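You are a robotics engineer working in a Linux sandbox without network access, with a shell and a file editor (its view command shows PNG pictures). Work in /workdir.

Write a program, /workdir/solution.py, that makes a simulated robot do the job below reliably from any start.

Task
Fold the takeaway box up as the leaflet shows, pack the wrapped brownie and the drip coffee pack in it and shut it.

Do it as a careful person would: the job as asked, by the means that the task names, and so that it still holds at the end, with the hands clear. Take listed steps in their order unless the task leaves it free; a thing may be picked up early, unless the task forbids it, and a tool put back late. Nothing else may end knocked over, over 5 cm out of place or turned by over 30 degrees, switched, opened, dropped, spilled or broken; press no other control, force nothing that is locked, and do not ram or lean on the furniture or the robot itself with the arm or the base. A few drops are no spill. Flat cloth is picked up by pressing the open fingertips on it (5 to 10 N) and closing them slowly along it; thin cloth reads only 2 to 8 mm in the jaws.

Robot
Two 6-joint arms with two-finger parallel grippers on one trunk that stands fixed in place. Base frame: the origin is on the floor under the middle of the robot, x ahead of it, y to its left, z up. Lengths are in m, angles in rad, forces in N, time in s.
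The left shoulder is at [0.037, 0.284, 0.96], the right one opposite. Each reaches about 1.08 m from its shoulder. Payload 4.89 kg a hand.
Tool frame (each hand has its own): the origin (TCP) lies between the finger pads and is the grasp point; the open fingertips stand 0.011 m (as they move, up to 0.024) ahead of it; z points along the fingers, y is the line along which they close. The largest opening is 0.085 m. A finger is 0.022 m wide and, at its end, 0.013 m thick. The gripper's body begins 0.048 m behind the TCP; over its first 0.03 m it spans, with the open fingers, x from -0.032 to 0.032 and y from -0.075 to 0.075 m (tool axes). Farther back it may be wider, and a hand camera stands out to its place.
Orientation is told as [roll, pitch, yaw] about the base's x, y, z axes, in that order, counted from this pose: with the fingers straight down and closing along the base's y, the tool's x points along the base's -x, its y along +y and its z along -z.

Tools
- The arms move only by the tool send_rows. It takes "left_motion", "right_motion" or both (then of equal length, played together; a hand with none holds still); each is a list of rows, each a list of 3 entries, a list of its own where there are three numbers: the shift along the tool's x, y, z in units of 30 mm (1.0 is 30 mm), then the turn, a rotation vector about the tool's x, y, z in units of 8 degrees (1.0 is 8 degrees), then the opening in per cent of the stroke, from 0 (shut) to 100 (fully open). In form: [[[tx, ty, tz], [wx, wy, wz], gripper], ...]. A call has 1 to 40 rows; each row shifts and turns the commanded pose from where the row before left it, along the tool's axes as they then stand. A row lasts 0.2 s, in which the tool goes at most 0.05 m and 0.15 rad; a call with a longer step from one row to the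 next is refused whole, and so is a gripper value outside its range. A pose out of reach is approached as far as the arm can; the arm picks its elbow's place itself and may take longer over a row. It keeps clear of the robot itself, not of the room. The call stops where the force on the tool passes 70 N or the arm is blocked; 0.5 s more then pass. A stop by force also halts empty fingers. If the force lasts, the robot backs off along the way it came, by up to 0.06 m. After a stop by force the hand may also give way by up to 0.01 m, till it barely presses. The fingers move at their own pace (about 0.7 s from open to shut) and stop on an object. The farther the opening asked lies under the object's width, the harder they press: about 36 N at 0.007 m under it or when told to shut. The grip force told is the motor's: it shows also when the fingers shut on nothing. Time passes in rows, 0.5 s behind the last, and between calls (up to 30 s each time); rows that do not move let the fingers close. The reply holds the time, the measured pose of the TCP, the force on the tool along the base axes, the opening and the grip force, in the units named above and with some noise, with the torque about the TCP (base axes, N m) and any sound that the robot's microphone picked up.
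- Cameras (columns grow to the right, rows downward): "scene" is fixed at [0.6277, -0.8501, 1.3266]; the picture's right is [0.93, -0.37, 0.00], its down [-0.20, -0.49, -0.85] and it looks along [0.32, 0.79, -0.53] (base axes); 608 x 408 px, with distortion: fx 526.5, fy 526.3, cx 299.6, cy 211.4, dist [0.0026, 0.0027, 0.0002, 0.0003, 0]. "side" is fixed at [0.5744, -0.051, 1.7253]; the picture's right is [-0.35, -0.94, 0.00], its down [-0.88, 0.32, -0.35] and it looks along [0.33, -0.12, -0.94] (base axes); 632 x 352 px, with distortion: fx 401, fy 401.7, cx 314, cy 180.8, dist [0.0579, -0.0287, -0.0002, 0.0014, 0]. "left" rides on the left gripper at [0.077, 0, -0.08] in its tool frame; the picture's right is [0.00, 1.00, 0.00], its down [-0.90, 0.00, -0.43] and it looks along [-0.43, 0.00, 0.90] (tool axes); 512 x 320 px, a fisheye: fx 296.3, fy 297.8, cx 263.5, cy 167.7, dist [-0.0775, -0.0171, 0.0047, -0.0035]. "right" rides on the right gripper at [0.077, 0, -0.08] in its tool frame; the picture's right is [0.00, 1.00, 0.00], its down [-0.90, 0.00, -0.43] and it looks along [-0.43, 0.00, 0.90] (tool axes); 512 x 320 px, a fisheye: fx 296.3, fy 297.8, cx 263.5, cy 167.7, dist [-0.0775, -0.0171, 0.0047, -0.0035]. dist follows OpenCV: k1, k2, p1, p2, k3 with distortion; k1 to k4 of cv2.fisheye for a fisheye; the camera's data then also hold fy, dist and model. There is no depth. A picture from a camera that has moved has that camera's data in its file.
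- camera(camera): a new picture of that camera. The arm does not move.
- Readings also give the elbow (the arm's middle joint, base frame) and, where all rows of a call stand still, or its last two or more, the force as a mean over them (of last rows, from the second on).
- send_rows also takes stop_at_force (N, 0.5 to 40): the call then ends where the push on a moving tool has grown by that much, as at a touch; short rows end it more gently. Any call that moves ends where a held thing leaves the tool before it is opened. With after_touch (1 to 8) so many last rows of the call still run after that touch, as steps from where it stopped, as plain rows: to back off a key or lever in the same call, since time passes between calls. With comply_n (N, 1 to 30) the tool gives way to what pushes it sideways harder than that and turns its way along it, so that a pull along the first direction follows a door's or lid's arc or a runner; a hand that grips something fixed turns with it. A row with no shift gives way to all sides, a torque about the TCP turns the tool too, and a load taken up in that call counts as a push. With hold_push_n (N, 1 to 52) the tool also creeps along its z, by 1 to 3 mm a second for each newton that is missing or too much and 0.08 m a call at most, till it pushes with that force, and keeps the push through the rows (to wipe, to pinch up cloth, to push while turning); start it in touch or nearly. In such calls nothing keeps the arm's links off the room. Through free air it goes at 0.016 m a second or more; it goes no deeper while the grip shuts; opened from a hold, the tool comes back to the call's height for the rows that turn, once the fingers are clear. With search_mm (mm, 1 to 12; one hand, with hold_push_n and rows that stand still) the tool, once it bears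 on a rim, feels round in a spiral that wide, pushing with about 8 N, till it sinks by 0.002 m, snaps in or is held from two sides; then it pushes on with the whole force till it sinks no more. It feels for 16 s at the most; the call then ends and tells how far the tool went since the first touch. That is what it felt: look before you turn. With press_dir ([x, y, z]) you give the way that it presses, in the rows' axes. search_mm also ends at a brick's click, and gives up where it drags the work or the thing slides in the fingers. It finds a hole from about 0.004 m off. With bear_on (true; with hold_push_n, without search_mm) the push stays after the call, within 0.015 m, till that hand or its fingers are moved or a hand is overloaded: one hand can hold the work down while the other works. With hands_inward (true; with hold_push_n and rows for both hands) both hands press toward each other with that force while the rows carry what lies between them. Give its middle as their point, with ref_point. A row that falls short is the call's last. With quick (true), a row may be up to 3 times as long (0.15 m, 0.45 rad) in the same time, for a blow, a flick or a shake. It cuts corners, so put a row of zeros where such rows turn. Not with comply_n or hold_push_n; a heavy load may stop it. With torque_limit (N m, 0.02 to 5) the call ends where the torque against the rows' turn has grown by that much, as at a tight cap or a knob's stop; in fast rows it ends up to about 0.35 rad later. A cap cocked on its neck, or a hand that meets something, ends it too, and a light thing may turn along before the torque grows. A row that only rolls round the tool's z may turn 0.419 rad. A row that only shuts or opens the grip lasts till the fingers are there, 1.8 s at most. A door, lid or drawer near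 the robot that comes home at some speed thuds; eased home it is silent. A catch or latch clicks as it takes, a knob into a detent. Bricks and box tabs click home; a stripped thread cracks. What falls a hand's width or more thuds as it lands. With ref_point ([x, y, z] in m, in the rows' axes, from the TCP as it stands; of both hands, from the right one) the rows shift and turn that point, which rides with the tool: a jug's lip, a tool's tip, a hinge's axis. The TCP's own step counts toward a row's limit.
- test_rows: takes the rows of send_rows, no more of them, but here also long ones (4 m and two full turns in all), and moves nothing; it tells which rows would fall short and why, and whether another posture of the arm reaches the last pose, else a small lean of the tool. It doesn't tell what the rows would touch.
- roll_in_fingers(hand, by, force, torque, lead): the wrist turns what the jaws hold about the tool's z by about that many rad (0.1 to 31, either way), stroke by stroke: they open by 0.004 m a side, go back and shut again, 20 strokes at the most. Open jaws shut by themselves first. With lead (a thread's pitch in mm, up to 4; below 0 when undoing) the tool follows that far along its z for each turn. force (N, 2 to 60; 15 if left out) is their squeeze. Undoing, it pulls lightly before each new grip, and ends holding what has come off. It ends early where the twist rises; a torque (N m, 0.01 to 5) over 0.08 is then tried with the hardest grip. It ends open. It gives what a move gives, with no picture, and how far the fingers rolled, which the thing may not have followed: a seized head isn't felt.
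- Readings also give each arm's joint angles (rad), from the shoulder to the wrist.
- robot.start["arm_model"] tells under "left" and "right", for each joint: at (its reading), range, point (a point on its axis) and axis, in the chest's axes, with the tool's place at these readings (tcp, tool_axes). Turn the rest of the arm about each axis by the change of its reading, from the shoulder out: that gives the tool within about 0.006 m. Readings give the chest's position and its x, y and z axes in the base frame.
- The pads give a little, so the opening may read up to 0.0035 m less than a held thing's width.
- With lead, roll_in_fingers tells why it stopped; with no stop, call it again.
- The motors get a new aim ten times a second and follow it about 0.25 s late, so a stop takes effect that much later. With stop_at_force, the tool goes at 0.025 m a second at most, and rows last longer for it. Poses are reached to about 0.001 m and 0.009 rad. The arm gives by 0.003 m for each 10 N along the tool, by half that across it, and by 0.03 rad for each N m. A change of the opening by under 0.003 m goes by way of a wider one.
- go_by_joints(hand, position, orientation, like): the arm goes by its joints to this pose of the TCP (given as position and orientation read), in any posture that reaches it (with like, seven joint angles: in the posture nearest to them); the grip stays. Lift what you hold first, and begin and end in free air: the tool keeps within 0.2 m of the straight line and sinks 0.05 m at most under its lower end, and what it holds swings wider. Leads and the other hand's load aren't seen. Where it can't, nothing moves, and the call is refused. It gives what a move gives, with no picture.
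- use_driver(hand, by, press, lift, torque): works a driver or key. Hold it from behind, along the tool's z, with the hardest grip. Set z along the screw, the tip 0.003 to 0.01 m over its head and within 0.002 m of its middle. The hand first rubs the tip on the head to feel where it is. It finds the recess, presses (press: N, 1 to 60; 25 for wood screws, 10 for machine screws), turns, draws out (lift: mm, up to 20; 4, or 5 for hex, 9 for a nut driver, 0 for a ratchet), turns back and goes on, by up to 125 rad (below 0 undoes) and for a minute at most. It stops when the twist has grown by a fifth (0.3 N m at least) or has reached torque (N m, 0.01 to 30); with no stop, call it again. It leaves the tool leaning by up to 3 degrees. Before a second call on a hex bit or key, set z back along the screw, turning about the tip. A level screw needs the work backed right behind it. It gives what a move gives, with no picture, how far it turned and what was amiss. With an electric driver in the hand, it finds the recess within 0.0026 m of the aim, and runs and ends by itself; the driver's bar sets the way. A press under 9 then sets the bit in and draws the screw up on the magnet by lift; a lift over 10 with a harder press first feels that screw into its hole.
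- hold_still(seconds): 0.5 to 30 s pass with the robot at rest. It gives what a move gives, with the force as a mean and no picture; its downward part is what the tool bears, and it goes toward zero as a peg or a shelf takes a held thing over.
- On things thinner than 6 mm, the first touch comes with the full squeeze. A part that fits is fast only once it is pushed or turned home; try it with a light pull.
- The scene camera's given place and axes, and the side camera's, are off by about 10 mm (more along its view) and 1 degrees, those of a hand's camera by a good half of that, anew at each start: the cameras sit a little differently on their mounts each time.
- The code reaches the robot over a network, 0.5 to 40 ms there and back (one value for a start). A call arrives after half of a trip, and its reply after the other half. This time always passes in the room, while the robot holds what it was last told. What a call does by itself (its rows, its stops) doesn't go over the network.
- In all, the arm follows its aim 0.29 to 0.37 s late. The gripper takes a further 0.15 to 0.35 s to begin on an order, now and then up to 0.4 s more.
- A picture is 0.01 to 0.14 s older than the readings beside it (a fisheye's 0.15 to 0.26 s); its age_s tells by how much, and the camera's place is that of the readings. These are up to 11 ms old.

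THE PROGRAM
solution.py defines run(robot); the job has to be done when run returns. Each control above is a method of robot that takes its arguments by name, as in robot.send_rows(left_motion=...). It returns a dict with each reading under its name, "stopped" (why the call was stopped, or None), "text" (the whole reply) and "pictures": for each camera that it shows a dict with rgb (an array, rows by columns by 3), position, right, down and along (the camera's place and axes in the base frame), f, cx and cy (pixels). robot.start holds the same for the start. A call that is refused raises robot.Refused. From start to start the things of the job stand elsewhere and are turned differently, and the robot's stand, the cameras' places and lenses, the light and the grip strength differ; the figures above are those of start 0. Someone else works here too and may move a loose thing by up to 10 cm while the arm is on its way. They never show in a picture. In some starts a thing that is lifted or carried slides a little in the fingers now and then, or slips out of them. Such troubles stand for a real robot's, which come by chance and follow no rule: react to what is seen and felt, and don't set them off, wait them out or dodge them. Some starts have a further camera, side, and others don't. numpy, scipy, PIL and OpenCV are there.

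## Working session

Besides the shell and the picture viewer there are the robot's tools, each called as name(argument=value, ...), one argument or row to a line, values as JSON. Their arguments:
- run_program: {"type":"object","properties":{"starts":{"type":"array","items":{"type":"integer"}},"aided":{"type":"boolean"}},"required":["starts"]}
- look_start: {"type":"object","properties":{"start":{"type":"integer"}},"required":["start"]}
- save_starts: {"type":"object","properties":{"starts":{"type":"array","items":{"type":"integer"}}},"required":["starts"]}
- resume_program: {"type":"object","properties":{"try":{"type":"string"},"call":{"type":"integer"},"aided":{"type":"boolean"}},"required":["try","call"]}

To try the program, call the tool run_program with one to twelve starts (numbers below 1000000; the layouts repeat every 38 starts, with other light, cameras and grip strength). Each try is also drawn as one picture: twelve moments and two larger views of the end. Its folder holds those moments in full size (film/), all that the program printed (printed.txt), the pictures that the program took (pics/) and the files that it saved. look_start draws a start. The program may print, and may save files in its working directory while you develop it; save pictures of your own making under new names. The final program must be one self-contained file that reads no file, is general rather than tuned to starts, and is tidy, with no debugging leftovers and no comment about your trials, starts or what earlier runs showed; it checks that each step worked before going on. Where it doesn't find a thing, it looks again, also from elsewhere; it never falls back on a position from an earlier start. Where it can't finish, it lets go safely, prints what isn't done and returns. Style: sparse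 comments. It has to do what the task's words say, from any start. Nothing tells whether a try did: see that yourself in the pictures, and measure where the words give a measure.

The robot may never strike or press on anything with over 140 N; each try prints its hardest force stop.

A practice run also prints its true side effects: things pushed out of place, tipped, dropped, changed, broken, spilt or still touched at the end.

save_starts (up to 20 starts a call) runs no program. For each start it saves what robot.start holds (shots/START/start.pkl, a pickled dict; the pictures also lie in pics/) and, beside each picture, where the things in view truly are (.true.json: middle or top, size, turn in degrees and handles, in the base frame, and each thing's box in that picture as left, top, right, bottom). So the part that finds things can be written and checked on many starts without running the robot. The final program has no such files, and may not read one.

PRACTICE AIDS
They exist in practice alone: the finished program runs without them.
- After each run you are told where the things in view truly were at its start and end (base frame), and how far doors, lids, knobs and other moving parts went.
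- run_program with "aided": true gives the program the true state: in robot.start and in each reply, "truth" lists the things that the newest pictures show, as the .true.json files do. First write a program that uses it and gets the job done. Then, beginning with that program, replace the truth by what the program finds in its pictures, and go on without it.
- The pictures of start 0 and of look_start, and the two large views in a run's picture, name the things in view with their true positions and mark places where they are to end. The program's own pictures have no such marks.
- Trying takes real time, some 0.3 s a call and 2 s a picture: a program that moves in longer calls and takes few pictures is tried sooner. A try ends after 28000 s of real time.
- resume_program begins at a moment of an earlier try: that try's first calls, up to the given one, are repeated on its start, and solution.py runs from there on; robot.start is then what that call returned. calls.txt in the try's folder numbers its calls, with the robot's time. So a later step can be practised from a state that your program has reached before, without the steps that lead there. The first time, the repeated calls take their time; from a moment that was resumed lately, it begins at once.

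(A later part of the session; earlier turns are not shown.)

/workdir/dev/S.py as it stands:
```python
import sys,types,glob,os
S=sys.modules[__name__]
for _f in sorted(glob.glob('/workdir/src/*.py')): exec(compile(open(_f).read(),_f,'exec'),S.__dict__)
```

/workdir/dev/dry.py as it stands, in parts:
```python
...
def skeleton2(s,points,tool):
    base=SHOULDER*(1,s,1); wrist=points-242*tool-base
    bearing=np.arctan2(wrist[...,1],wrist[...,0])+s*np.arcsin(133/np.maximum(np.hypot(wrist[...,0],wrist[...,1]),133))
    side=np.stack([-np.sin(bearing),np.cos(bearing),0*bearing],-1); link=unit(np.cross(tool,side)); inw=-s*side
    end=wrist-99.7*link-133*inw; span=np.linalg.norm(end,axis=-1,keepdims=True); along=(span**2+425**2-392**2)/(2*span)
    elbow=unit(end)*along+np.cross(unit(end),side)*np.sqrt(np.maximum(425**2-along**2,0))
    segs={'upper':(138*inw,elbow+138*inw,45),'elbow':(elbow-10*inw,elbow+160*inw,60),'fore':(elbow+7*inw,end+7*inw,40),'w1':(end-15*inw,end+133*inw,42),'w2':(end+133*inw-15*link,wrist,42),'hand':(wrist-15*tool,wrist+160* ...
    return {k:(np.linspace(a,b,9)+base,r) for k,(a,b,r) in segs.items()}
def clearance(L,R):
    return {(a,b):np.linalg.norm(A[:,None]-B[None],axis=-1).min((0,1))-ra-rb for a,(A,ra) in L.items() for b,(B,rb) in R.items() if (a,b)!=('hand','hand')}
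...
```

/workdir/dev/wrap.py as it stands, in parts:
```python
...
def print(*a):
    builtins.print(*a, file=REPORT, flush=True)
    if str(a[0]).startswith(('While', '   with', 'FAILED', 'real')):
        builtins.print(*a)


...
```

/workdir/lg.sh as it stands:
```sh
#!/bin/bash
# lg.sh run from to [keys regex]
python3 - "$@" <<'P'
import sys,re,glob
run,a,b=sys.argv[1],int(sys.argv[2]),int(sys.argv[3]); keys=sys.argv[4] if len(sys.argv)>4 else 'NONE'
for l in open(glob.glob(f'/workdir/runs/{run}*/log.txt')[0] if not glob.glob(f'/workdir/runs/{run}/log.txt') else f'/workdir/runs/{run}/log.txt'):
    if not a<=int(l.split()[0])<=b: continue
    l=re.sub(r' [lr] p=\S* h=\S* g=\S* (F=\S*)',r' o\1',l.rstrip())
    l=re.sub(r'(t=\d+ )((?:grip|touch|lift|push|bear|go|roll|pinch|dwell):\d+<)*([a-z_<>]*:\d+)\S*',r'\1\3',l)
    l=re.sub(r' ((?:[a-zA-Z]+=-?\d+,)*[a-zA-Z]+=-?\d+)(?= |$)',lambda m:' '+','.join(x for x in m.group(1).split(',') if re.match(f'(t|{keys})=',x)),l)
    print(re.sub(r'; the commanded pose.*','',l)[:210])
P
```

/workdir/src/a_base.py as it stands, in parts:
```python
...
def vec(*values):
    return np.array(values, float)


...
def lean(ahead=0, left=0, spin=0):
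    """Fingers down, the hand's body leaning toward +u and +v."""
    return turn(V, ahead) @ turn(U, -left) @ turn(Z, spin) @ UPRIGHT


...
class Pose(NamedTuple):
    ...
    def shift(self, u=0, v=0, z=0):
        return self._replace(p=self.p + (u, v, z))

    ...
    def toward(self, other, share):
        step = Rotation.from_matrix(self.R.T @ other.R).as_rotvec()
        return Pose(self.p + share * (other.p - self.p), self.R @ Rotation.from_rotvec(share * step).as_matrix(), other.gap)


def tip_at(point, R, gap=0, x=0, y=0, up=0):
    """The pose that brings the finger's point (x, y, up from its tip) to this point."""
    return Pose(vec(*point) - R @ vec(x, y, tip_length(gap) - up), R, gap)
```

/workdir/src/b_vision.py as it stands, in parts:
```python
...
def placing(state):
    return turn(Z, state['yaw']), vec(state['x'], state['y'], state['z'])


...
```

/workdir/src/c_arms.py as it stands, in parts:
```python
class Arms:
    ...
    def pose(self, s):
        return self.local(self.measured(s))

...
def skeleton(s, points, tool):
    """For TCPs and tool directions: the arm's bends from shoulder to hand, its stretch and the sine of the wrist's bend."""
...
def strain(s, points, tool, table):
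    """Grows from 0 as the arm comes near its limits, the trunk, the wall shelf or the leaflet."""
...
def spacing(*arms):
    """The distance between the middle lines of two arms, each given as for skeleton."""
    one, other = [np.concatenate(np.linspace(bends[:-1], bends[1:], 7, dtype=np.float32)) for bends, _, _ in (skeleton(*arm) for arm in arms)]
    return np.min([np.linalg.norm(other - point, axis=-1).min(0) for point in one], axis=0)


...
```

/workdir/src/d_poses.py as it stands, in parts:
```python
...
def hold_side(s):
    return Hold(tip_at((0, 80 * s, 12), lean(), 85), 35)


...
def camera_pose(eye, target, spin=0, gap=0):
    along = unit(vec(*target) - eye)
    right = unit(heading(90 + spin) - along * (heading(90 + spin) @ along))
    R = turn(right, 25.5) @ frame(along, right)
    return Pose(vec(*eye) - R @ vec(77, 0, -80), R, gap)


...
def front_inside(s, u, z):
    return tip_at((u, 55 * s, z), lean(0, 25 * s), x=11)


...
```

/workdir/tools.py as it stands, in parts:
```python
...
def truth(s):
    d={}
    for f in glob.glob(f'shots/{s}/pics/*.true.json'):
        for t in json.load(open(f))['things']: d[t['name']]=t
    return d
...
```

```bash
cd /workdir; sed -n '/== 1/,/withdraw/p' runs/073_start13/report.txt | sed 's/cof\[[^]]*\] bro\[[^]]*\]//' | cut -c1-170; ./lg.sh 073_start13 248 275 'front|back|eFR|eBR|oR|tR|iR'
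```

```text
== 1 lift the lid (call 12)
#19 t=42 look 0.85 at 794,-139,-1 err [1.2, -0.4, 2.7, -0.1]  
#37 t=70 look 0.73 at 793,-140,-2 err [0.7, 0.2, -0.2, -0.6]  back=23/23 lid=38/37
== 2 raise the back wall (call 37)
#37 carry [[793, -140, -2], [758, -139, -14]]
#42 t=78 look 0.78 at 791,-138,-1 err [0.9, 0.0, -0.2, -0.4]  back=23/? lid=38/37
#48 t=89 look 0.77 at 791,-138,-1 err [0.9, -0.1, -0.2, -0.4]  back=23/? lid=38/?
#63 t=110 look 0.66 at 757,-138,-14 err [0.9, 0.9, -0.2, -0.5]  back=23/? lid=38/?
#70 t=124 look 0.67 at 756,-139,-13 err [0.1, 0.0, -0.2, -0.3]  back=23/22 lid=38/37
#82 t=158 look 0.62 at 757,-140,-14 err [0.7, -0.8, -0.2, -0.6]  back=81/80 lid=-44/-43 eBL=-40/-43 eBR=-40/-43
== 3 raise the front wall (call 82)
#92 t=173 look 0.61 at 754,-138,-13 err [0.8, 0.2, -0.2, -0.3]  back=81/80 lid=-44/-43 eBL=-40/-43 eBR=-40/-43
#95 t=178 look 0.63 at 752,-137,-13 err [0.6, -0.3, -0.2, -0.1]  back=81/80 lid=-44/-43 eBL=-40/-43 eBR=-40/?
#103 t=190 look 0.59 at 753,-137,-13 err [1.0, -0.1, -0.2, -0.1]  back=81/80 lid=-44/-43 eBL=-40/-43 eBR=-40/-43
#125 t=229 look 0.75 at 755,-138,-12 err [-0.4, 0.3, -0.1, 0.2]  front=101/94 back=81/80 lid=-44/-43 eFL=-40/-41 eBL=-40/-43 eFR=-40/-38 eBR=-40/?
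== 4 fold the left ears (call 125)
#129 t=234 look 0.75 at 752,-136,-13 err [-0.2, 1.3, -0.1, -0.5]  front=101/? back=81/? lid=-44/? eFL=-40/-41 eBL=-40/-43 eFR=-40/-38 eBR=-40/-43
#136 t=246 look 0.72 at 753,-136,-13 err [0.3, 1.3, -0.1, -0.7]  front=101/94 back=81/80 lid=-44/-44 eFL=-40/-41 eBL=-40/? eFR=-40/-38 eBR=-40/-43
#136 carry [[753, -136, -13], [758, -119, 10]]
#141 t=254 look 0.76 at 751,-137,-12 err [-0.0, -0.1, 0.0, -0.2]  front=101/94 back=81/80 lid=-44/-44 eFL=-40/-41 eBL=-40/? eFR=-40/-38 eBR=-40/-43
#147 t=264 look 0.73 at 752,-136,-13 err [0.5, 1.5, 0.0, -0.7]  front=101/? back=81/? lid=-44/? eFL=-40/-41 eBL=-40/-43 eFR=-40/-38 eBR=-40/-43
#162 t=286 look 0.78 at 757,-120,10 err [0.6, 0.9, 0.0, -0.0]  front=101/? back=81/? lid=-44/? eFL=-40/-41 eBL=-40/-43 eFR=-40/-38 eBR=-40/-43
#170 t=300 look 0.78 at 757,-120,10 err [0.6, 0.7, 0.0, -0.1]  front=101/94 back=81/80 lid=-44/-44 eFL=-40/-41 eBL=-40/? eFR=-40/-38 eBR=-40/-43
#192 t=355 look 0.79 at 758,-120,10 err [-0.3, 0.8, 0.1, -0.0]  front=87/84 back=81/81 lid=-44/-44 eFL=90/90 eBL=89/? eFR=-40/-38 eBR=-40/-43
== 5 fold the right ears (call 192)
#196 t=360 look 0.73 at 757,-121,10 err [0.5, -0.5, 0.1, 0.2]  front=87/? back=81/? lid=-44/? eFL=90/90 eBL=89/89 eFR=-40/-38 eBR=-40/-43
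#203 t=372 look 0.72 at 756,-121,10 err [0.4, -0.3, 0.1, 0.3]  front=87/84 back=81/81 lid=-44/-44 eFL=90/90 eBL=89/89 eFR=-40/-38 eBR=-40/?
#225 t=427 look 0.75 at 756,-121,10 err [0.3, -0.3, -0.0, 0.2]  front=83/84 back=81/80 lid=-44/-44 eFL=90/90 eBL=89/89 eFR=90/91 eBR=89/91
== 6 square the walls (call 225)
#233 t=448 look 0.78 at 756,-121,10 err [0.5, -0.2, -0.0, 0.4]  front=91/93 back=93/93 lid=-44/-42 eFL=90/90 eBL=89/89 eFR=90/91 eBR=89/91
== 7 raise the right side (call 233)
#252 t=486 look 0.76 at 757,-121,10 err [0.3, -1.1, -0.0, 0.3]  front=91/93 back=93/93 lid=-44/-42 eFL=90/90 eBL=89/89 eFR=90/? eBR=89/? oR=50/? iR=20/18
== 8 lock the right side (call 252)
While trying to lock the right side: the doubled side wall was missed
   withdraw at call 274 ['lock_side:1048', 'pinch:852']
248 t=472 raise_side:1018 oF=[-1,0,37] r* p=[2,-71,122] h=97.9 g=0.0/32 F=[-1,-1,0] iR=30,tR=10,front=93,oR=90,back=93,eBR=91,eFR=91
249 t=480 raise_side:1019 oF=[1,1,36] oF=[0,-1,1] iR=30,tR=10,front=93,back=93,oR=90,eBR=91,eFR=91
250 t=482 raise_side:1020 oF=[0,1,36] r* p=[1,-220,167] h=143.1 g=0.0/26 F=[1,1,0] front=93,back=93,iR=18,tR=1
251 t=486 look:780 oF=[0,2,36] r* p=[-27,-147,193] h=157.3 g=85.0/0 F=[1,0,1] front=93,back=93,iR=18,tR=1
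253 t=489 lock_side:1027 oF=[1,1,35] r* p=[-1,-202,44] h=23.9 g=0.1/35 F=[-1,-1,0] iR=18,tR=1,front=93,back=93,oR=51,eFR=91
254 t=492 lock_side:1032 oF=[2,0,35] r* p=[-1,-147,76] h=54.6 g=0.1/35 F=[1,0,0] iR=18,tR=1,oR=61,eFR=91,eBR=91,front=93,back=93
255 t=494 lock_side:1033 oF=[1,1,35] r* p=[0,-108,92] h=68.1 g=0.1/34 F=[0,0,0] iR=18,tR=2,oR=88,eBR=91,eFR=91,front=93,back=92
256 t=496 lock_side:1034 oF=[1,1,35] r* p=[-1,-125,74] h=37.8 g=48.1/0 F=[1,0,1] tR=4,iR=20,oR=89,eFR=91,eBR=91,front=93,back=92
257 t=497 lock_side:1035 oF=[2,1,34] r* p=[-1,-107,73] h=39.8 g=48.7/1 F=[-1,-3,6] tR=40,oR=90,iR=31,eFR=91,eBR=91,front=93,back=92
258 t=499 lock_side:1036 oF=[2,0,35] r* p=[-1,-102,75] h=45.8 g=49.7/7 F=[-5,3,20] tR=69,oR=90,iR=23,eFR=91,eBR=91,front=93,back=92
259 t=504 lock_side:1037 oF=[2,2,35] oF=[-4,3,18] tR=77,oR=88,iR=15,eFR=91,eBR=91,front=93,back=92
260 t=506 lock_side:1038 oF=[1,0,35] r* p=[0,-88,57] h=28.9 g=52.2/2 F=[1,0,5] tR=79,iR=26,oR=73,eFR=91,eBR=91,front=93,back=93
261 t=509 lock_side:1040 oF=[1,2,35] r* p=[0,-78,54] h=29.5 g=42.5/4 F=[-4,-11,8] tR=68,oR=90,iR=23,eBR=91,eFR=91,front=93,back=92
262 t=510 lock_side:1040 oF=[3,0,34] r* p=[0,-79,54] h=30.3 g=39.0/19 F=[-9,-6,24] tR=66,oR=90,iR=26,eBR=91,eFR=91,front=93,back=92
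263 t=512 lock_side:1040 oF=[3,0,33] r* p=[1,-79,53] h=30.3 g=37.7/16 F=[-11,1,35] tR=66,oR=90,iR=26,eBR=91,eFR=91,front=93,back=92
264 t=513 lock_side:1041 oF=[3,1,34] r* p=[0,-79,53] h=29.8 g=37.7/16 F=[-7,11,36] tR=67,oR=89,iR=27,eBR=91,eFR=91,front=93,back=92
265 t=515 lock_side:1042 oF=[3,0,34] r* p=[1,-80,53] h=29.6 g=37.5/15 F=[-6,8,34] tR=68,oR=88,iR=27,eBR=91,eFR=91,front=93,back=92
266 t=517 lock_side:1045 oF=[3,1,35] r* p=[1,-88,51] h=24.8 g=35.6/20 F=[-2,4,25] tR=74,oR=81,iR=27,eBR=91,eFR=91,front=93,back=92
267 t=519 lock_side:1047 oF=[1,1,34] r* p=[2,-86,45] h=22.1 g=35.6/18 F=[-1,-5,18] oR=84,tR=85,iR=33,eBR=91,eFR=91,front=92,back=91
268 t=521 lock_side:1045 oF=[2,1,33] r* p=[1,-88,45] h=19.5 g=35.6/19 F=[2,3,12] oR=83,tR=86,iR=28,eBR=89,eFR=89,front=91,back=91
269 t=522 lock_side:1047 oF=[2,1,35] r* p=[1,-87,44] h=21.6 g=35.6/17 F=[-2,-3,16] oR=86,tR=90,iR=28,eBR=89,eFR=89,front=91,back=91
270 t=524 lock_side:1045 oF=[2,0,35] r* p=[1,-88,45] h=19.5 g=35.6/18 F=[2,2,11] oR=84,tR=88,iR=26,eBR=89,eFR=89,front=91,back=91
271 t=526 lock_side:1047 oF=[2,1,34] r* p=[1,-85,44] h=21.1 g=35.6/18 F=[-1,-3,16] oR=89,tR=93,iR=23,eBR=89,eFR=89,front=91,back=91
272 t=528 lock_side:1045 oF=[0,1,35] r* p=[1,-88,45] h=19.1 g=35.6/19 F=[3,1,12] oR=84,tR=89,iR=24,eBR=89,eFR=89,back=91,front=91
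273 t=529 lock_side:1047 oF=[1,1,35] r* p=[1,-86,43] h=20.7 g=36.3/18 F=[-1,-3,16] oR=88,tR=95,eBR=89,iR=22,eFR=89,front=91,back=91
274 t=531 lock_side:1048 oF=[2,1,35] r* p=[1,-86,43] h=20.6 g=36.3/18 F=[0,-3,14] oR=88,tR=95,eBR=89,iR=22,eFR=89,front=91,back=91
```

```bash
cd /workdir; for r in runs/072_start{0,7,12,16} runs/073_start{4,8,12,16,25,13,21}; do echo "## $r"; L=$(grep -o 'lock_side:[0-9]*' $r/log.txt | head -1 | cut -d: -f2); ./lg.sh $(basename $r) 0 999 'front|back|o[RL]|t[RL]|i[RL]' | grep -E "lock_side:($((L+8))|$((L+9))|$((L+11))) " | head -6 | sed 's/t=[0-9]* //; s/lock_side://; s/oF=[^ ]* //' | cut -c1-150; done
```

```text
## runs/072_start0
195 1025 r* p=[0,-107,72] h=38.9 g=49.3/1 F=[-1,-2,6] tR=46,oR=90,iR=34,front=93,back=92
196 1026 r* p=[1,-103,67] h=37.8 g=49.3/2 F=[0,1,6] tR=98,oR=88,iR=37,front=91,back=91
198 1028 r* p=[-1,-89,53] h=25.5 g=48.2/1 F=[0,0,1] tR=98,oR=88,iR=36,front=91,back=91
246 1025 l* p=[0,107,73] h=39.6 g=49.5/2 F=[1,3,6] iR=99,tR=81,oR=90,tL=42,oL=90,iL=31,front=91
247 1026 l* p=[1,102,65] h=36.8 g=49.0/1 F=[0,-1,4] tL=98,iR=99,tR=81,oR=90,oL=90,iL=29,front=91
249 1028 l* p=[0,88,54] h=26.4 g=49.0/1 F=[1,-2,1] tL=98,iR=99,tR=81,oR=90,oL=89,iL=34,front=91
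## runs/072_start7
216 1025 r* p=[0,-107,72] h=38.5 g=49.1/2 F=[0,-2,7] tR=45,oR=90,iR=35,front=93,back=93
217 1026 r* p=[0,-102,68] h=38.8 g=50.4/5 F=[-1,1,10] tR=99,oR=88,iR=34,front=91,back=91
219 1028 r* p=[0,-88,54] h=26.4 g=48.3/1 F=[0,0,1] tR=98,oR=88,iR=33,front=91,back=91
270 1025 l* p=[0,108,73] h=39.0 g=49.6/1 F=[-1,3,7] tR=82,iR=98,oR=90,tL=34,oL=90,iL=46,front=91
271 1026 l* p=[0,102,65] h=36.4 g=49.2/2 F=[-1,0,4] tL=89,tR=82,iR=98,oR=90,oL=88,iL=45,front=91
273 1028 l* p=[0,88,54] h=26.1 g=48.9/0 F=[0,-1,1] tL=89,tR=83,iR=98,oR=90,oL=88,iL=45,front=91
## runs/072_start12
217 1025 r* p=[0,-107,71] h=37.9 g=49.2/2 F=[0,-2,6] tR=46,oR=90,iR=41,front=93,back=92
218 1026 r* p=[-1,-103,64] h=36.3 g=61.7/2 F=[1,0,2] tR=80,oR=84,iR=35,front=91,back=91
220 1028 r* p=[1,-88,54] h=26.3 g=48.6/0 F=[0,0,2] tR=90,oR=88,iR=42,front=91,back=91
268 1025 l* p=[1,108,72] h=38.7 g=49.8/2 F=[2,1,7] iR=98,tR=82,oR=90,tL=43,oL=90,iL=32,front=91
269 1026 l* p=[1,103,65] h=36.5 g=48.7/2 F=[0,-1,6] tL=99,iR=98,tR=82,oR=90,oL=90,iL=32,front=91
271 1028 l* p=[0,88,53] h=25.5 g=48.1/1 F=[-1,-1,2] tL=98,iR=98,tR=82,oR=90,oL=89,iL=35,front=91
## runs/072_start16
195 1025 r* p=[0,-107,73] h=39.4 g=50.4/1 F=[1,-3,7] tR=35,oR=90,iR=36,front=93,back=88
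196 1026 r* p=[1,-103,66] h=37.4 g=48.6/1 F=[0,0,3] tR=98,oR=88,iR=32,front=91,back=88
198 1028 r* p=[0,-89,54] h=26.6 g=48.3/0 F=[1,0,2] tR=98,oR=88,iR=37,front=91,back=88
## runs/073_start4
259 1035 r* p=[0,-107,71] h=37.7 g=49.2/2 F=[-4,-2,4] tR=49,oR=90,iR=33,front=93,back=92
260 1036 r* p=[0,-104,66] h=37.7 g=48.9/2 F=[1,2,5] tR=90,oR=87,iR=39,front=91,back=91
262 1038 r* p=[-2,-87,54] h=26.3 g=48.5/0 F=[0,0,1] tR=96,oR=88,iR=36,front=91,back=91
309 1035 l* p=[0,107,71] h=37.5 g=50.1/1 F=[2,2,5] tR=82,iR=99,oR=90,tL=49,oL=90,iL=35,front=91
310 1036 l* p=[0,103,65] h=36.6 g=49.2/2 F=[-1,-1,3] tL=96,tR=82,iR=99,oR=90,oL=88,iL=34,front=91
312 1038 l* p=[0,89,55] h=27.4 g=48.9/1 F=[1,0,0] tL=98,tR=82,iR=99,oR=90,oL=88,iL=32,front=91
## runs/073_start8
219 1035 r* p=[0,-108,72] h=38.3 g=49.5/2 F=[-1,-3,6] tR=44,oR=90,iR=36,front=93,back=90
220 1036 r* p=[1,-103,65] h=36.8 g=64.2/0 F=[-1,0,2] tR=81,oR=86,iR=29,front=91,back=90
222 1038 r* p=[0,-89,54] h=26.4 g=48.5/1 F=[0,0,2] tR=91,oR=88,iR=41,front=91,back=90
272 1035 l* p=[0,108,73] h=39.7 g=50.7/2 F=[-2,2,7] tR=82,iR=99,oR=90,tL=35,oL=90,iL=35,front=91
273 1036 l* p=[0,102,65] h=36.6 g=48.9/2 F=[0,-1,4] tL=98,tR=82,iR=98,oR=90,oL=88,iL=31,front=91
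275 1038 l* p=[-1,87,54] h=26.1 g=48.8/1 F=[-1,0,1] tL=98,tR=82,iR=98,oR=90,oL=88,iL=34,front=91
## runs/073_start12
210 1035 r* p=[0,-107,72] h=38.5 g=49.3/2 F=[-1,-3,6] tR=46,oR=90,iR=33,front=93,back=92
211 1036 r* p=[0,-103,65] h=36.7 g=48.2/2 F=[0,1,2] tR=98,oR=88,iR=32,front=91,back=91
213 1038 r* p=[0,-88,54] h=25.9 g=48.3/1 F=[-1,0,1] tR=98,oR=89,iR=34,front=91,back=91
264 1035 l* p=[1,105,73] h=39.3 g=50.2/2 F=[-1,2,6] iR=99,tR=82,oR=90,tL=32,oL=90,iL=50,front=91
265 1036 l* p=[0,102,67] h=38.0 g=48.7/2 F=[1,-1,4] tL=86,iR=99,tR=82,oR=90,oL=90,iL=45,front=91
267 1038 l* p=[1,88,56] h=27.8 g=48.6/0 F=[1,-1,1] tL=85,iR=99,tR=82,oR=90,oL=87,iL=46,front=91
## runs/073_start16
225 1035 r* p=[0,-107,73] h=39.5 g=49.8/2 F=[-4,-3,7] tR=35,oR=90,iR=37,front=93,back=90
226 1036 r* p=[1,-103,67] h=38.6 g=49.0/2 F=[-1,1,4] tR=89,oR=87,iR=37,front=91,back=90
228 1038 r* p=[1,-86,55] h=27.4 g=50.0/2 F=[0,3,1] tR=82,oR=86,iR=49,front=91,back=90
276 1035 l* p=[0,106,73] h=39.1 g=50.0/1 F=[3,2,5] iR=98,tR=82,oR=90,tL=41,oL=90,iL=33,front=91
277 1036 l* p=[-1,102,66] h=36.9 g=49.0/1 F=[2,-1,4] tL=98,iR=98,tR=82,oR=90,oL=88,iL=30,front=91
279 1038 l* p=[-1,87,54] h=26.6 g=48.4/0 F=[0,0,1] tL=98,iR=98,tR=82,oR=90,oL=88,iL=33,front=91
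## runs/073_start25
212 1035 r* p=[0,-108,73] h=39.2 g=49.2/1 F=[-1,-3,6] tR=37,oR=90,iR=34,back=92,front=93
213 1036 r* p=[1,-104,66] h=37.2 g=48.8/2 F=[0,1,4] tR=98,oR=88,iR=31,back=91,front=91
215 1038 r* p=[1,-89,54] h=26.7 g=48.8/0 F=[0,0,2] tR=98,oR=88,iR=35,back=91,front=91
265 1035 l* p=[0,107,73] h=39.7 g=48.7/1 F=[-1,3,4] tR=82,iR=98,oR=90,tL=41,oL=90,iL=33,front=91
266 1036 l* p=[-1,102,66] h=37.3 g=48.4/1 F=[0,-1,3] tL=96,tR=82,iR=98,oR=90,oL=89,iL=29,front=91
268 1038 l* p=[0,87,55] h=26.8 g=48.4/1 F=[1,0,2] tL=98,tR=82,iR=98,oR=90,oL=88,iL=30,front=91
## runs/073_start13
257 1035 r* p=[-1,-107,73] h=39.8 g=48.7/1 F=[-1,-3,6] tR=40,oR=90,iR=31,front=93,back=92
258 1036 r* p=[-1,-102,75] h=45.8 g=49.7/7 F=[-5,3,20] tR=69,oR=90,iR=23,front=93,back=92
260 1038 r* p=[0,-88,57] h=28.9 g=52.2/2 F=[1,0,5] tR=79,iR=26,oR=73,front=93,back=93
299 1035 r* p=[0,-106,70] h=36.2 g=48.0/0 F=[0,-1,1] tR=83,iR=24,oR=63,back=91,front=91
300 1036 r* p=[0,-104,73] h=43.8 g=49.4/6 F=[-7,-2,19] tR=78,iR=36,oR=63,back=91,front=91
302 1038 r* p=[0,-86,66] h=38.5 g=53.0/18 F=[-4,6,27] iR=84,tR=35,oR=68,back=91,front=91
## runs/073_start21
200 1035 r* p=[0,-107,73] h=39.5 g=48.9/2 F=[-2,-2,6] tR=42,oR=90,iR=31,front=93,back=92
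201 1036 r* p=[0,-101,74] h=45.4 g=50.8/7 F=[-4,2,18] tR=69,oR=90,iR=23,front=93,back=92
203 1038 r* p=[0,-88,56] h=28.3 g=53.0/1 F=[-1,0,4] tR=79,iR=26,oR=73,front=93,back=93
244 1035 r* p=[1,-110,74] h=40.6 g=48.9/4 F=[-4,-10,8] iR=9,tR=110,oR=37,front=91,back=91
245 1036 r* p=[1,-101,75] h=45.5 g=50.4/8 F=[-1,1,19] iR=31,tR=90,oR=38,front=91,back=91
247 1038 r* p=[1,-92,71] h=43.5 g=55.2/21 F=[-1,-6,20] iR=-11,tR=130,oR=32,front=91,back=91
```

```bash
cd /workdir; ls runs/073_start21/pics | tail -30 | tr '\n' ' '; ls runs/073_start21/film
```

```text
176_right.json 176_right.png 201_right.json 201_right.png 210_right.json 210_right.png 231_right.json 231_right.png 257_scene.json 257_scene.png 269_right.json 269_right.png 278_right.json 278_right.png 295_scene.json 295_scene.png 306_right.json 306_right.png 314_right.json 314_right.png 330_scene.json 330_scene.png 341_right.json 341_right.png 348_right.json 348_right.png 364_scene.json 364_scene.png 374_scene.json 374_scene.png 00_0s.png
01_43s.png
02_77s.png
03_104s.png
04_140s.png
05_180s.png
06_255s.png
07_318s.png
08_401s.png
09_474s.png
10_609s.png
11_651s.png
```

```bash
cd /workdir; sed -n '/== 3/,/withdraw/p' runs/073_start1/report.txt | sed 's/cof\[[^]]*\] bro\[[^]]*\]//' | cut -c1-120; sed -n 164,168p runs/073_start1/log.txt | cut -c1-420; python3 - <<'P'
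import sys; sys.path[:0]=['/workdir/dev']
from S import *
box=dict(x=653,y=-263,z=748,yaw=56); table={'x': 535, 'y': -304, 'z': 749, 'yaw': 46}
ax,o=placing(box)
for z in (110,70,45):
  for t in (10,18,25):
    p=tip_at((-25,55,z),lean(0,t),x=11); P=o+ax@p.p; T=ax@p.R[:,2]
    b,span,bend=skeleton(1,P,T); print(z,t,P.round(),span.round(),bend.round(2),strain(1,P,T,table).round(2),b[5].round())
P
```

```text
== 3 raise the front wall (call 98)
#107 t=202 look 0.57 at 612,-193,-4 err [0.1, 0.6, 0.2, 0.0]  back=80/80 lid=-41/-44 eBL=-40/-45 eBR=-40/-44
#129 t=241 look 0.67 at 615,-194,-3 err [0.6, 1.0, 0.1, 0.1]  front=97/95 back=80/80 lid=-41/-44 eFL=-40/-41 eBL=-40/-45
== 4 fold the left ears (call 129)
#129 carry [[615, -194, -3], [660, -261, 56]]
#134 t=250 look 0.74 at 610,-194,-3 err [-0.2, -1.1, 0.1, 0.6]  front=97/95 back=80/80 lid=-41/-44 eFL=-40/-41 eBL=-40/-
#140 t=260 look 0.73 at 610,-194,-3 err [0.3, -1.1, 0.1, 0.6]  front=97/95 back=80/? lid=-41/-44 eFL=-40/-41 eBL=-40/? e
#158 t=289 look 0.81 at 659,-263,56 err [-0.8, -0.1, 0.1, 0.3]  front=97/? back=80/? lid=-41/? eFL=-40/-41 eBL=-40/-45 e
#165 t=302 look 0.80 at 659,-263,56 err [-1.5, -0.7, 0.1, 0.3]  front=97/94 back=80/80 lid=-41/-45 eFL=-40/-41 eBL=-40/?
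While trying to fold the left ears: a pose is out of reach
   withdraw at call 166 ['fold_ears:991', 'go:412', 'move:408']
192 t=341 press:872<hold:865<prepare:1387 l p=[-27,146,189] h=153.5 g=85.2/0 F=[0,1,0] r* p=[1,-81,22] h=11.3 g=85.1/0 F=[0,0,0] eFR=-39,eBR=-44,front=94,back=80,lid=-45,eFL=-41  
193 t=343 touch:423<press:873<hold:865 l p=[-27,146,189] h=153.5 g=85.2/0 F=[-1,0,0] r* p=[1,-79,14] h=2.9 g=85.1/0 F=[0,0,2] eFR=-39,eBR=-44,front=94,back=80,lid=-45,eFL=-41 stopped in row 6 (right hand): the force on the tool changed by as much as was asked; the commanded pose now lies on the row's line, as far along as the tool got 
194 t=345 push:426<bear:429<press:876 l p=[-28,147,190] h=154.1 g=85.2/0 F=[1,0,0] r* p=[1,-80,13] h=2.1 g=85.9/1 F=[-6,7,33] eFR=-39,eBR=-44,front=94,back=80,lid=-45,eFL=-41  
195 t=346 push:426<relax:437<press:877 l p=[-28,147,189] h=154.0 g=85.2/0 F=[0,0,1] r* p=[1,-80,13] h=2.2 g=85.5/1 F=[1,3,34] eFR=-39,eBR=-44,front=94,back=80,lid=-45,eFL=-41  
196 t=348 push:426<relax:437<press:877 l p=[-28,147,189] h=154.0 g=85.2/0 F=[0,0,0] r* p=[1,-79,13] h=1.9 g=85.8/0 F=[0,0,35] eFR=-39,eBR=-44,front=94,back=80,lid=-45,eFL=-41  
110 10 [ 596. -242.  882.] 717.0 1.0 0.0 [ 561. -218. 1120.]
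110 18 [ 593. -240.  881.] 682.0 1.0 0.0 [ 531. -198. 1111.]
110 25 [ 591. -238.  880.] 653.0 1.0 0.0 [ 506. -181. 1099.]
70 10 [ 596. -242.  842.] 710.0 1.0 0.0 [ 561. -218. 1080.]
70 18 [ 593. -240.  841.] 676.0 1.0 0.0 [ 531. -198. 1071.]
70 25 [ 591. -238.  840.] 649.0 1.0 0.0 [ 506. -181. 1059.]
45 10 [ 596. -242.  817.] 707.0 1.0 0.0 [ 561. -218. 1055.]
45 18 [ 593. -240.  816.] 673.0 1.0 0.0 [ 531. -198. 1046.]
45 25 [ 591. -238.  815.] 647.0 1.0 0.0 [ 506. -181. 1034.]
```

```bash
cd /workdir; for r in runs/073_start{4,8,12,16,25}; do echo "## $r"; grep -E 'carry|shove|While|spot .* by (seek|pick)' $r/report.txt | cut -c1-80 | tr '\n' ';'; echo; grep -E '^#.*look' $r/report.txt | awk '{print $4}' | sort -n | head -3 | tr '\n' ' '; echo; done; ./lg.sh 073_start12 372 412 | sed 's/oF=[^ ]* //'
```

```text
## runs/073_start4
#12 carry [[700, -135, 45], [632, -146, 37]];#58 carry [[630, -149, 37], [694, -140, -5]];#137 carry [[697, -141, -4], [604, -118, 37]];#325 carry [[602, -118, 38], [626, -123, 61]];#358 carry [[625, -122, 61], [578, -58, 19]];#404 spot coffee by seek: True [1, -1, 0];#408 spot coffee by pick: True [1, -1, 0];#424 spot brownie by seek: True [-4, -1, -1];#428 spot brownie by pick: True [-4, -1, -1];
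0.49 0.51 0.54 
## runs/073_start8
#12 shove (-1, 'coffee');#16 spot coffee by seek: True [-1, 1, -1];#24 spot coffee by seek: True [-1, 0, -1];#24 carry [[833, 3, -131], [730, -55, -15]];#288 carry [[727, -48, -15], [694, -34, 3]];#358 spot coffee by seek: True [0, 1, -1];#362 spot coffee by pick: True [-1, 2, 0];#378 spot brownie by seek: True [0, -1, -1];#382 spot brownie by pick: True [1, 3, -2];
0.69 0.72 0.72 
## runs/073_start12
#12 shove (1, 'brownie');#16 spot brownie by seek: True [0, 0, 0];#24 spot brownie by seek: True [0, -1, 2];#24 carry [[742, -38, 0], [694, -78, -2]];#281 carry [[690, -74, -2], [694, -38, 4]];#350 spot coffee by seek: True [-1, 0, 0];#354 spot coffee by pick: True [-1, 1, 0];#370 spot brownie by seek: True [1, 0, 1];#374 spot brownie by pick: True [2, 0, -1];While trying to pack the brownie: the load slipped out of the fingers;#393 spot brownie by seek: True [-1, 1, 1];#397 spot brownie by pick: True [2, 2, 0];#401 spot brownie by pick: True [2, 2, 0];
0.61 0.67 0.71 
## runs/073_start16
#12 carry [[800, 10, 0], [759, 10, -14]];#71 carry [[759, 9, -15], [759, 10, 10]];#319 carry [[752, 13, 12], [747, 10, -8]];#363 spot coffee by seek: True [0, 0, 1];#367 spot coffee by pick: True [-1, -1, 0];#383 spot brownie by seek: True [0, 0, 1];#383 shove (1, 'brownie');#387 spot brownie by seek: True [0, 0, 0];#395 spot brownie by seek: True [-1, 0, -1];#399 spot brownie by pick: True [0, 1, 0];
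0.60 0.62 0.64 
## runs/073_start25
#12 shove (1, 'brownie');#16 spot brownie by seek: True [-1, 0, 0];#24 spot brownie by seek: True [-1, 1, 0];#24 carry [[800, 10, 0], [747, -50, -8]];#282 carry [[744, -49, -7], [759, -50, 10]];#315 carry [[760, -52, 10], [759, -50, -8]];#359 spot coffee by seek: True [0, 0, 0];#363 spot coffee by pick: True [0, 0, 0];#379 spot brownie by seek: True [0, 0, 0];#383 spot brownie by pick: True [0, 2, -1];
0.58 0.64 0.66 
372 t=778 pick:1205 l* p=[150,246,65] h=47.5 g=74.9/0 F=[0,0,-1] 
373 t=778 pick:1205 l* p=[150,246,65] h=47.5 g=74.9/0 F=[0,0,1] 
375 t=780 pick:1211 l* p=[152,246,50] h=32.5 g=74.9/0 F=[0,-1,0] 
376 t=782 pick:1212 l* p=[151,247,25] h=7.9 g=74.9/0 F=[1,-1,0] 
377 t=784 pick:1213 l* p=[151,247,25] h=0.1 g=42.8/2 F=[0,0,0]  stopped in row 5 (left hand): the held thing left the tool
378 t=786 pick:1213 l* p=[151,247,25] h=0.8 g=40.2/1 F=[-1,-1,1] 
379 t=793 pack:1247 l* p=[1,1,126] h=103.5 g=40.9/0 F=[0,0,0] 
381 t=795 let_go:454 l* p=[1,1,202] h=179.6 g=40.9/0 F=[-1,0,0] 
382 t=796 withdraw:844 l* p=[-1,58,202] h=179.7 g=40.9/0 F=[0,-1,0] 
383 t=799 park:727 l* p=[-72,278,179] h=168.1 g=85.3/0 F=[0,0,0] 
384 t=800 park:727 r* p=[-107,-264,180] h=168.9 g=85.1/0 F=[0,0,1] 
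385 t=802 look:780 l* p=[-27,148,192] h=156.9 g=85.3/0 F=[0,-1,0] 
387 t=806 packed:1224 r* p=[0,1,163] h=140.0 g=30.0/0 F=[0,0,0] 
389 t=809 look:780 r* p=[-28,-149,193] h=157.2 g=85.1/0 F=[1,0,0] 
391 t=812 park:727 r* p=[-107,-266,182] h=170.9 g=85.1/0 F=[0,0,1] 
392 t=814 seek:821 l* p=[86,239,198] h=185.9 g=85.3/0 F=[0,1,0] 
394 t=815 park:727 r* p=[-106,-264,181] h=169.8 g=85.1/0 F=[1,0,0] 
395 t=817 pick:1205 l* p=[59,218,68] h=51.3 g=75.0/0 F=[0,0,0] 
396 t=818 pick:1205 l* p=[59,218,67] h=50.0 g=75.0/0 F=[0,0,-1] 
398 t=819 park:727 r* p=[-107,-263,180] h=168.7 g=85.1/0 F=[1,0,1] 
399 t=820 pick:1205 l* p=[106,268,64] h=47.1 g=75.0/0 F=[0,0,0] 
400 t=821 pick:1205 l* p=[106,268,64] h=47.0 g=75.0/0 F=[0,0,0] 
402 t=823 pick:1211 l* p=[105,268,50] h=32.8 g=75.0/0 F=[0,0,0] 
403 t=824 pick:1212 l* p=[105,268,25] h=7.6 g=75.0/0 F=[0,0,1] 
404 t=827 pick:1213 l* p=[105,269,25] h=0.1 g=40.9/2 F=[0,1,1] 
405 t=834 pack:1247 l* p=[1,0,125] h=103.1 g=40.9/1 F=[0,0,0] 
406 t=835 pack:1247 l* p=[0,0,126] h=103.8 g=40.9/2 F=[0,0,-1] 
407 t=839 pack:1248 l* p=[0,0,59] h=37.0 g=40.9/1 F=[0,0,0] 
408 t=841 pack:1252 l* p=[0,0,59] h=38.4 g=49.6/0 F=[1,0,0] 
409 t=842 pack:1253 l* p=[-1,-1,65] h=44.0 g=49.6/0 F=[1,0,-1] 
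410 t=844 pack:1254 l* p=[-1,-1,65] h=41.6 g=29.5/0 F=[0,0,0] 
411 t=846 packed:1224 l* p=[-2,1,164] h=141.2 g=29.5/0 F=[0,1,0] 
```

```bash
cd /workdir; python3 - <<'P'
import tools
for n in (0,1,12,20):
    T=tools.truth(n)
    for k in T:
        if 'brownie' in k or 'coffee' in k: print(n,{a:b for a,b in T[k].items() if a!='box'})
P
grep -il "brownie.*\(broke\|crush\|damag\)" -r runs/*/*.txt | head; grep -h -E "pick:[0-9]+ " runs/07[23]*/log.txt | grep -oE "[lr]\* p=\S+ h=\S+ g=(3[5-9]|4[0-9])\.[0-9]/[0-9]+" | awk '{print $3,$4}' | sort -k2 | tr '\n' ';'; sed -n 166p runs/073_start1/log.txt | cut -c1-100; grep -m2 "short by" runs/073_start1/log.txt | cut -c1-500
```

```text
0 {'name': 'wrapped brownie', 'centre': [0.897, 0.13, 0.756], 'size': [0.075, 0.046, 0.017], 'yaw': -33.0, 'tilt': 0, 'foot_top_z': [0.748, 0.765]}
0 {'name': 'drip coffee pack', 'centre': [0.986, -0.415, 0.756], 'size': [0.095, 0.048, 0.016], 'yaw': 157.0, 'tilt': 0, 'foot_top_z': [0.748, 0.764]}
1 {'name': 'wrapped brownie', 'centre': [0.475, 0.031, 0.756], 'size': [0.075, 0.046, 0.017], 'yaw': 77.0, 'tilt': 0, 'foot_top_z': [0.748, 0.765]}
1 {'name': 'drip coffee pack', 'centre': [0.917, -0.178, 0.756], 'size': [0.095, 0.048, 0.016], 'yaw': -150.0, 'tilt': 0, 'foot_top_z': [0.748, 0.764]}
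12 {'name': 'wrapped brownie', 'centre': [0.787, 0.227, 0.756], 'size': [0.075, 0.046, 0.017], 'yaw': 133.0, 'tilt': 0, 'foot_top_z': [0.748, 0.765]}
12 {'name': 'drip coffee pack', 'centre': [0.957, -0.276, 0.756], 'size': [0.095, 0.048, 0.016], 'yaw': -115.0, 'tilt': 0, 'foot_top_z': [0.748, 0.764]}
20 {'name': 'wrapped brownie', 'centre': [0.957, 0.269, 0.756], 'size': [0.075, 0.046, 0.017], 'yaw': -82.0, 'tilt': 0, 'foot_top_z': [0.748, 0.765]}
20 {'name': 'drip coffee pack', 'centre': [0.864, -0.208, 0.756], 'size': [0.095, 0.048, 0.016], 'yaw': 149.0, 'tilt': 0, 'foot_top_z': [0.748, 0.764]}
194 t=345 push:426<bear:429<press:876 l p=[-28,147,190] h=154.1 g=85.2/0 F=[1,0,0] r* p=[1,-80,13] h
166 t=304 fold_ears:991<do_step:1464<attempt:1472 l* p=[-24,119,171] h=146.5 g=0.0/20 F=[0,0,0] r p=[0,-79,13] h=1.7 g=85.7/1 F=[1,2,36] eFR=-39,eBR=-44,front=94,back=80,lid=-45,eFL=-41  left hand out of reach, approached as far as the arm can: row 2 (row 2: the arm would meet the other arm; short by 0.014 m and 0.035 rad)
182 t=327 fold_ears:991<do_step:1464<attempt:1472 l* p=[-22,118,171] h=146.2 g=0.0/20 F=[-1,-1,0] r p=[1,-80,13] h=2.0 g=85.7/1 F=[-1,1,35] eFR=-39,eBR=-44,front=94,back=80,lid=-45,eFL=-41  left hand out of reach, approached as far as the arm can: row 2 (row 2: the arm would meet the other arm; short by 0.033 m and 0.105 rad)
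```

```bash
cd /workdir; python3 - <<'P'
import sys; sys.path[:0]=['/workdir/dev']
from S import *
box=dict(x=659,y=-263,z=748,yaw=56)
ax,o=placing(box)
def arm(s,p): return s,o+ax@p.p,ax@p.R[:,2]
h=hold_side(-1).pose.shift(z=-9)
view=camera_pose(vec(-100,210,250),(30,20,20),0,85)
print('view',spacing(arm(1,view),arm(-1,h)))
g=front_inside(1,-25,110)
for t in (.33,.5,.66,1): print(t,spacing(arm(1,view.toward(g,t)),arm(-1,h)))
print(spacing(arm(1,front_inside(1,-25,45)),arm(-1,h)))
import dry
for t in (0,.33,.5,.66,1):
    c=dry.clearance(dry.skeleton2(*arm(1,view.toward(g,t))),dry.skeleton2(*arm(-1,h))); k=min(c,key=c.get); print(t,k,c[k])
P
grep -h "would meet the other" runs/*/log.txt | cut -c1-260 | head -20
```

```text
view 175.20905
0.33 180.17465
0.5 164.40121
0.66 149.2929
1 119.71183
140.63954
0 ('hand', 'w2') 94.22714632426002
0.33 ('hand', 'w2') 65.96767917502751
0.5 ('hand', 'w2') 52.76681758961101
0.66 ('hand', 'w2') 41.5656810252393
1 ('hand', 'w2') 23.491841271229134
53 t=83 raise_back:888 l p=[-31,-16,17] h=1.5 g=85.9/1 F=[-1,-10,26] r* p=[103,-190,125] h=86.0 g=85.2/0 F=[-1,0,0] back=18,wR=1,lid=40 stopped in row 10 (left hand): the force on the tool passed its limit at 106 N (the readings are from after the stop) (hand 
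18 t=34 look:718<look:1363<hold:777 l p=[-29,-21,15] h=0.0 g=85.9/1 F=[1,0,39] r* p=[0,-130,193] h=157.1 g=85.4/0 F=[-1,0,1]   right hand out of reach, approached as far as the arm can: row 17 (row 17: the arm would meet the other arm; short by 0.012 m and 0.0
82 t=130 raise_back:947<do_step:1388<attempt:1396 l p=[-29,-18,17] h=2.1 g=86.1/1 F=[-4,1,8] r* p=[120,-193,107] h=67.4 g=85.3/0 F=[0,0,0] back=19,wR=1,lid=37 stopped in row 10 (left hand): the force on the tool passed its limit at 91 N (the readings are from 
84 t=131 let_go:439<withdraw:798<withdraw:1505 l p=[-29,-19,17] h=2.2 g=86.1/1 F=[-3,1,7] r* p=[119,-195,106] h=66.9 g=85.3/0 F=[0,0,1] back=19,wR=1,lid=37  right hand out of reach, approached as far as the arm can: row 1 (row 1: the arm would meet the other a
85 t=132 lift:426<let_go:438<withdraw:798 l* p=[-29,-19,17] h=2.2 g=86.1/1 F=[-3,2,8] r p=[119,-195,106] h=66.9 g=85.3/0 F=[0,1,-1] back=19,wR=1,lid=37  left hand out of reach, approached as far as the arm can: row 1 (row 1: the arm would meet the other arm; s
95 t=148 raise_back:947<do_step:1388<attempt:1396 l p=[-31,-15,17] h=1.9 g=86.1/1 F=[-3,-8,21] r* p=[120,-199,112] h=72.5 g=85.3/0 F=[0,1,0] front=1,back=19,wR=1,lid=37 stopped in row 10 (left hand): the force on the tool passed its limit at 119 N (the reading
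97 t=149 let_go:439<withdraw:798<withdraw:1505 l p=[-31,-15,17] h=2.0 g=85.9/1 F=[-4,-4,12] r* p=[120,-197,111] h=71.5 g=85.3/0 F=[0,0,0] front=1,back=19,wR=1,lid=37  right hand out of reach, approached as far as the arm can: row 1 (row 1: the arm would meet t
98 t=150 lift:426<let_go:438<withdraw:798 l* p=[-31,-15,17] h=2.0 g=85.9/1 F=[-4,-3,12] r p=[120,-198,111] h=71.4 g=85.3/0 F=[-1,-1,0] front=1,back=19,wR=1,lid=37  left hand out of reach, approached as far as the arm can: row 1 (row 1: the arm would meet the o
108 t=165 raise_back:947<do_step:1388<attempt:1396 l p=[-31,-19,17] h=2.1 g=85.5/0 F=[-3,0,8] r* p=[125,-191,104] h=63.9 g=85.3/0 F=[0,-1,0] front=1,back=19,wR=1,lid=37 stopped in row 10 (left hand): the force on the tool passed its limit at 78 N (the readings
110 t=166 let_go:439<withdraw:798<withdraw:1505 l p=[-31,-19,17] h=2.1 g=85.5/1 F=[-3,0,7] r* p=[125,-191,104] h=63.9 g=85.3/0 F=[0,0,0] front=1,back=19,wR=1,lid=37  right hand out of reach, approached as far as the arm can: row 1 (row 1: the arm would meet th
111 t=167 lift:426<let_go:438<withdraw:798 l* p=[-30,-19,17] h=2.1 g=85.5/1 F=[-3,0,7] r p=[125,-191,104] h=63.9 g=85.3/0 F=[0,0,0] front=1,back=19,wR=1,lid=37  left hand out of reach, approached as far as the arm can: row 1 (row 1: the arm would meet the othe
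122 t=184 raise_back:947<do_step:1388<attempt:1396 l p=[-31,-21,17] h=2.0 g=86.0/1 F=[-8,0,18] r* p=[124,-193,110] h=69.5 g=85.3/0 F=[0,-1,0] front=1,back=19,wR=1,lid=37 stopped in row 10 (right hand): the arm was blocked (upper arm on the other arm); the comm
124 t=185 let_go:439<withdraw:798<withdraw:1505 l p=[-30,-21,17] h=2.2 g=85.6/0 F=[-3,1,12] r* p=[124,-196,109] h=68.8 g=85.3/0 F=[0,-1,0] front=1,back=19,wR=1,lid=37  right hand out of reach, approached as far as the arm can: row 1 (row 1: the arm would meet 
125 t=186 lift:426<let_go:438<withdraw:798 l* p=[-30,-22,17] h=2.2 g=85.6/1 F=[-3,0,13] r p=[124,-196,109] h=68.8 g=85.3/0 F=[-1,-1,0] front=1,back=19,wR=1,lid=37  left hand out of reach, approached as far as the arm can: row 1 (row 1: the arm would meet the o
166 t=304 fold_ears:991<do_step:1464<attempt:1472 l* p=[-24,119,171] h=146.5 g=0.0/20 F=[0,0,0] r p=[0,-79,13] h=1.7 g=85.7/1 F=[1,2,36] eFR=-39,eBR=-44,front=94,back=80,lid=-45,eFL=-41  left hand out of reach, approached as far as the arm can: row 2 (row 2: t
182 t=327 fold_ears:991<do_step:1464<attempt:1472 l* p=[-22,118,171] h=146.2 g=0.0/20 F=[-1,-1,0] r p=[1,-80,13] h=2.0 g=85.7/1 F=[-1,1,35] eFR=-39,eBR=-44,front=94,back=80,lid=-45,eFL=-41  left hand out of reach, approached as far as the arm can: row 2 (row 2
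199 t=351 fold_ears:991<do_step:1464<attempt:1472 l* p=[-23,121,171] h=146.0 g=0.0/19 F=[0,-1,0] r p=[1,-79,13] h=1.8 g=85.8/1 F=[0,0,35] eFR=-39,eBR=-44,front=94,back=80,lid=-45,eFL=-41  left hand out of reach, approached as far as the arm can: row 2 (row 2: 
215 t=374 fold_ears:991<do_step:1464<attempt:1472 l* p=[-25,119,169] h=144.5 g=0.0/18 F=[0,0,-1] r p=[0,-80,13] h=2.0 g=85.7/0 F=[1,1,33] eFR=-39,eBR=-44,front=94,back=80,lid=-45,eFL=-41  left hand out of reach, approached as far as the arm can: row 2 (row 2: 
```

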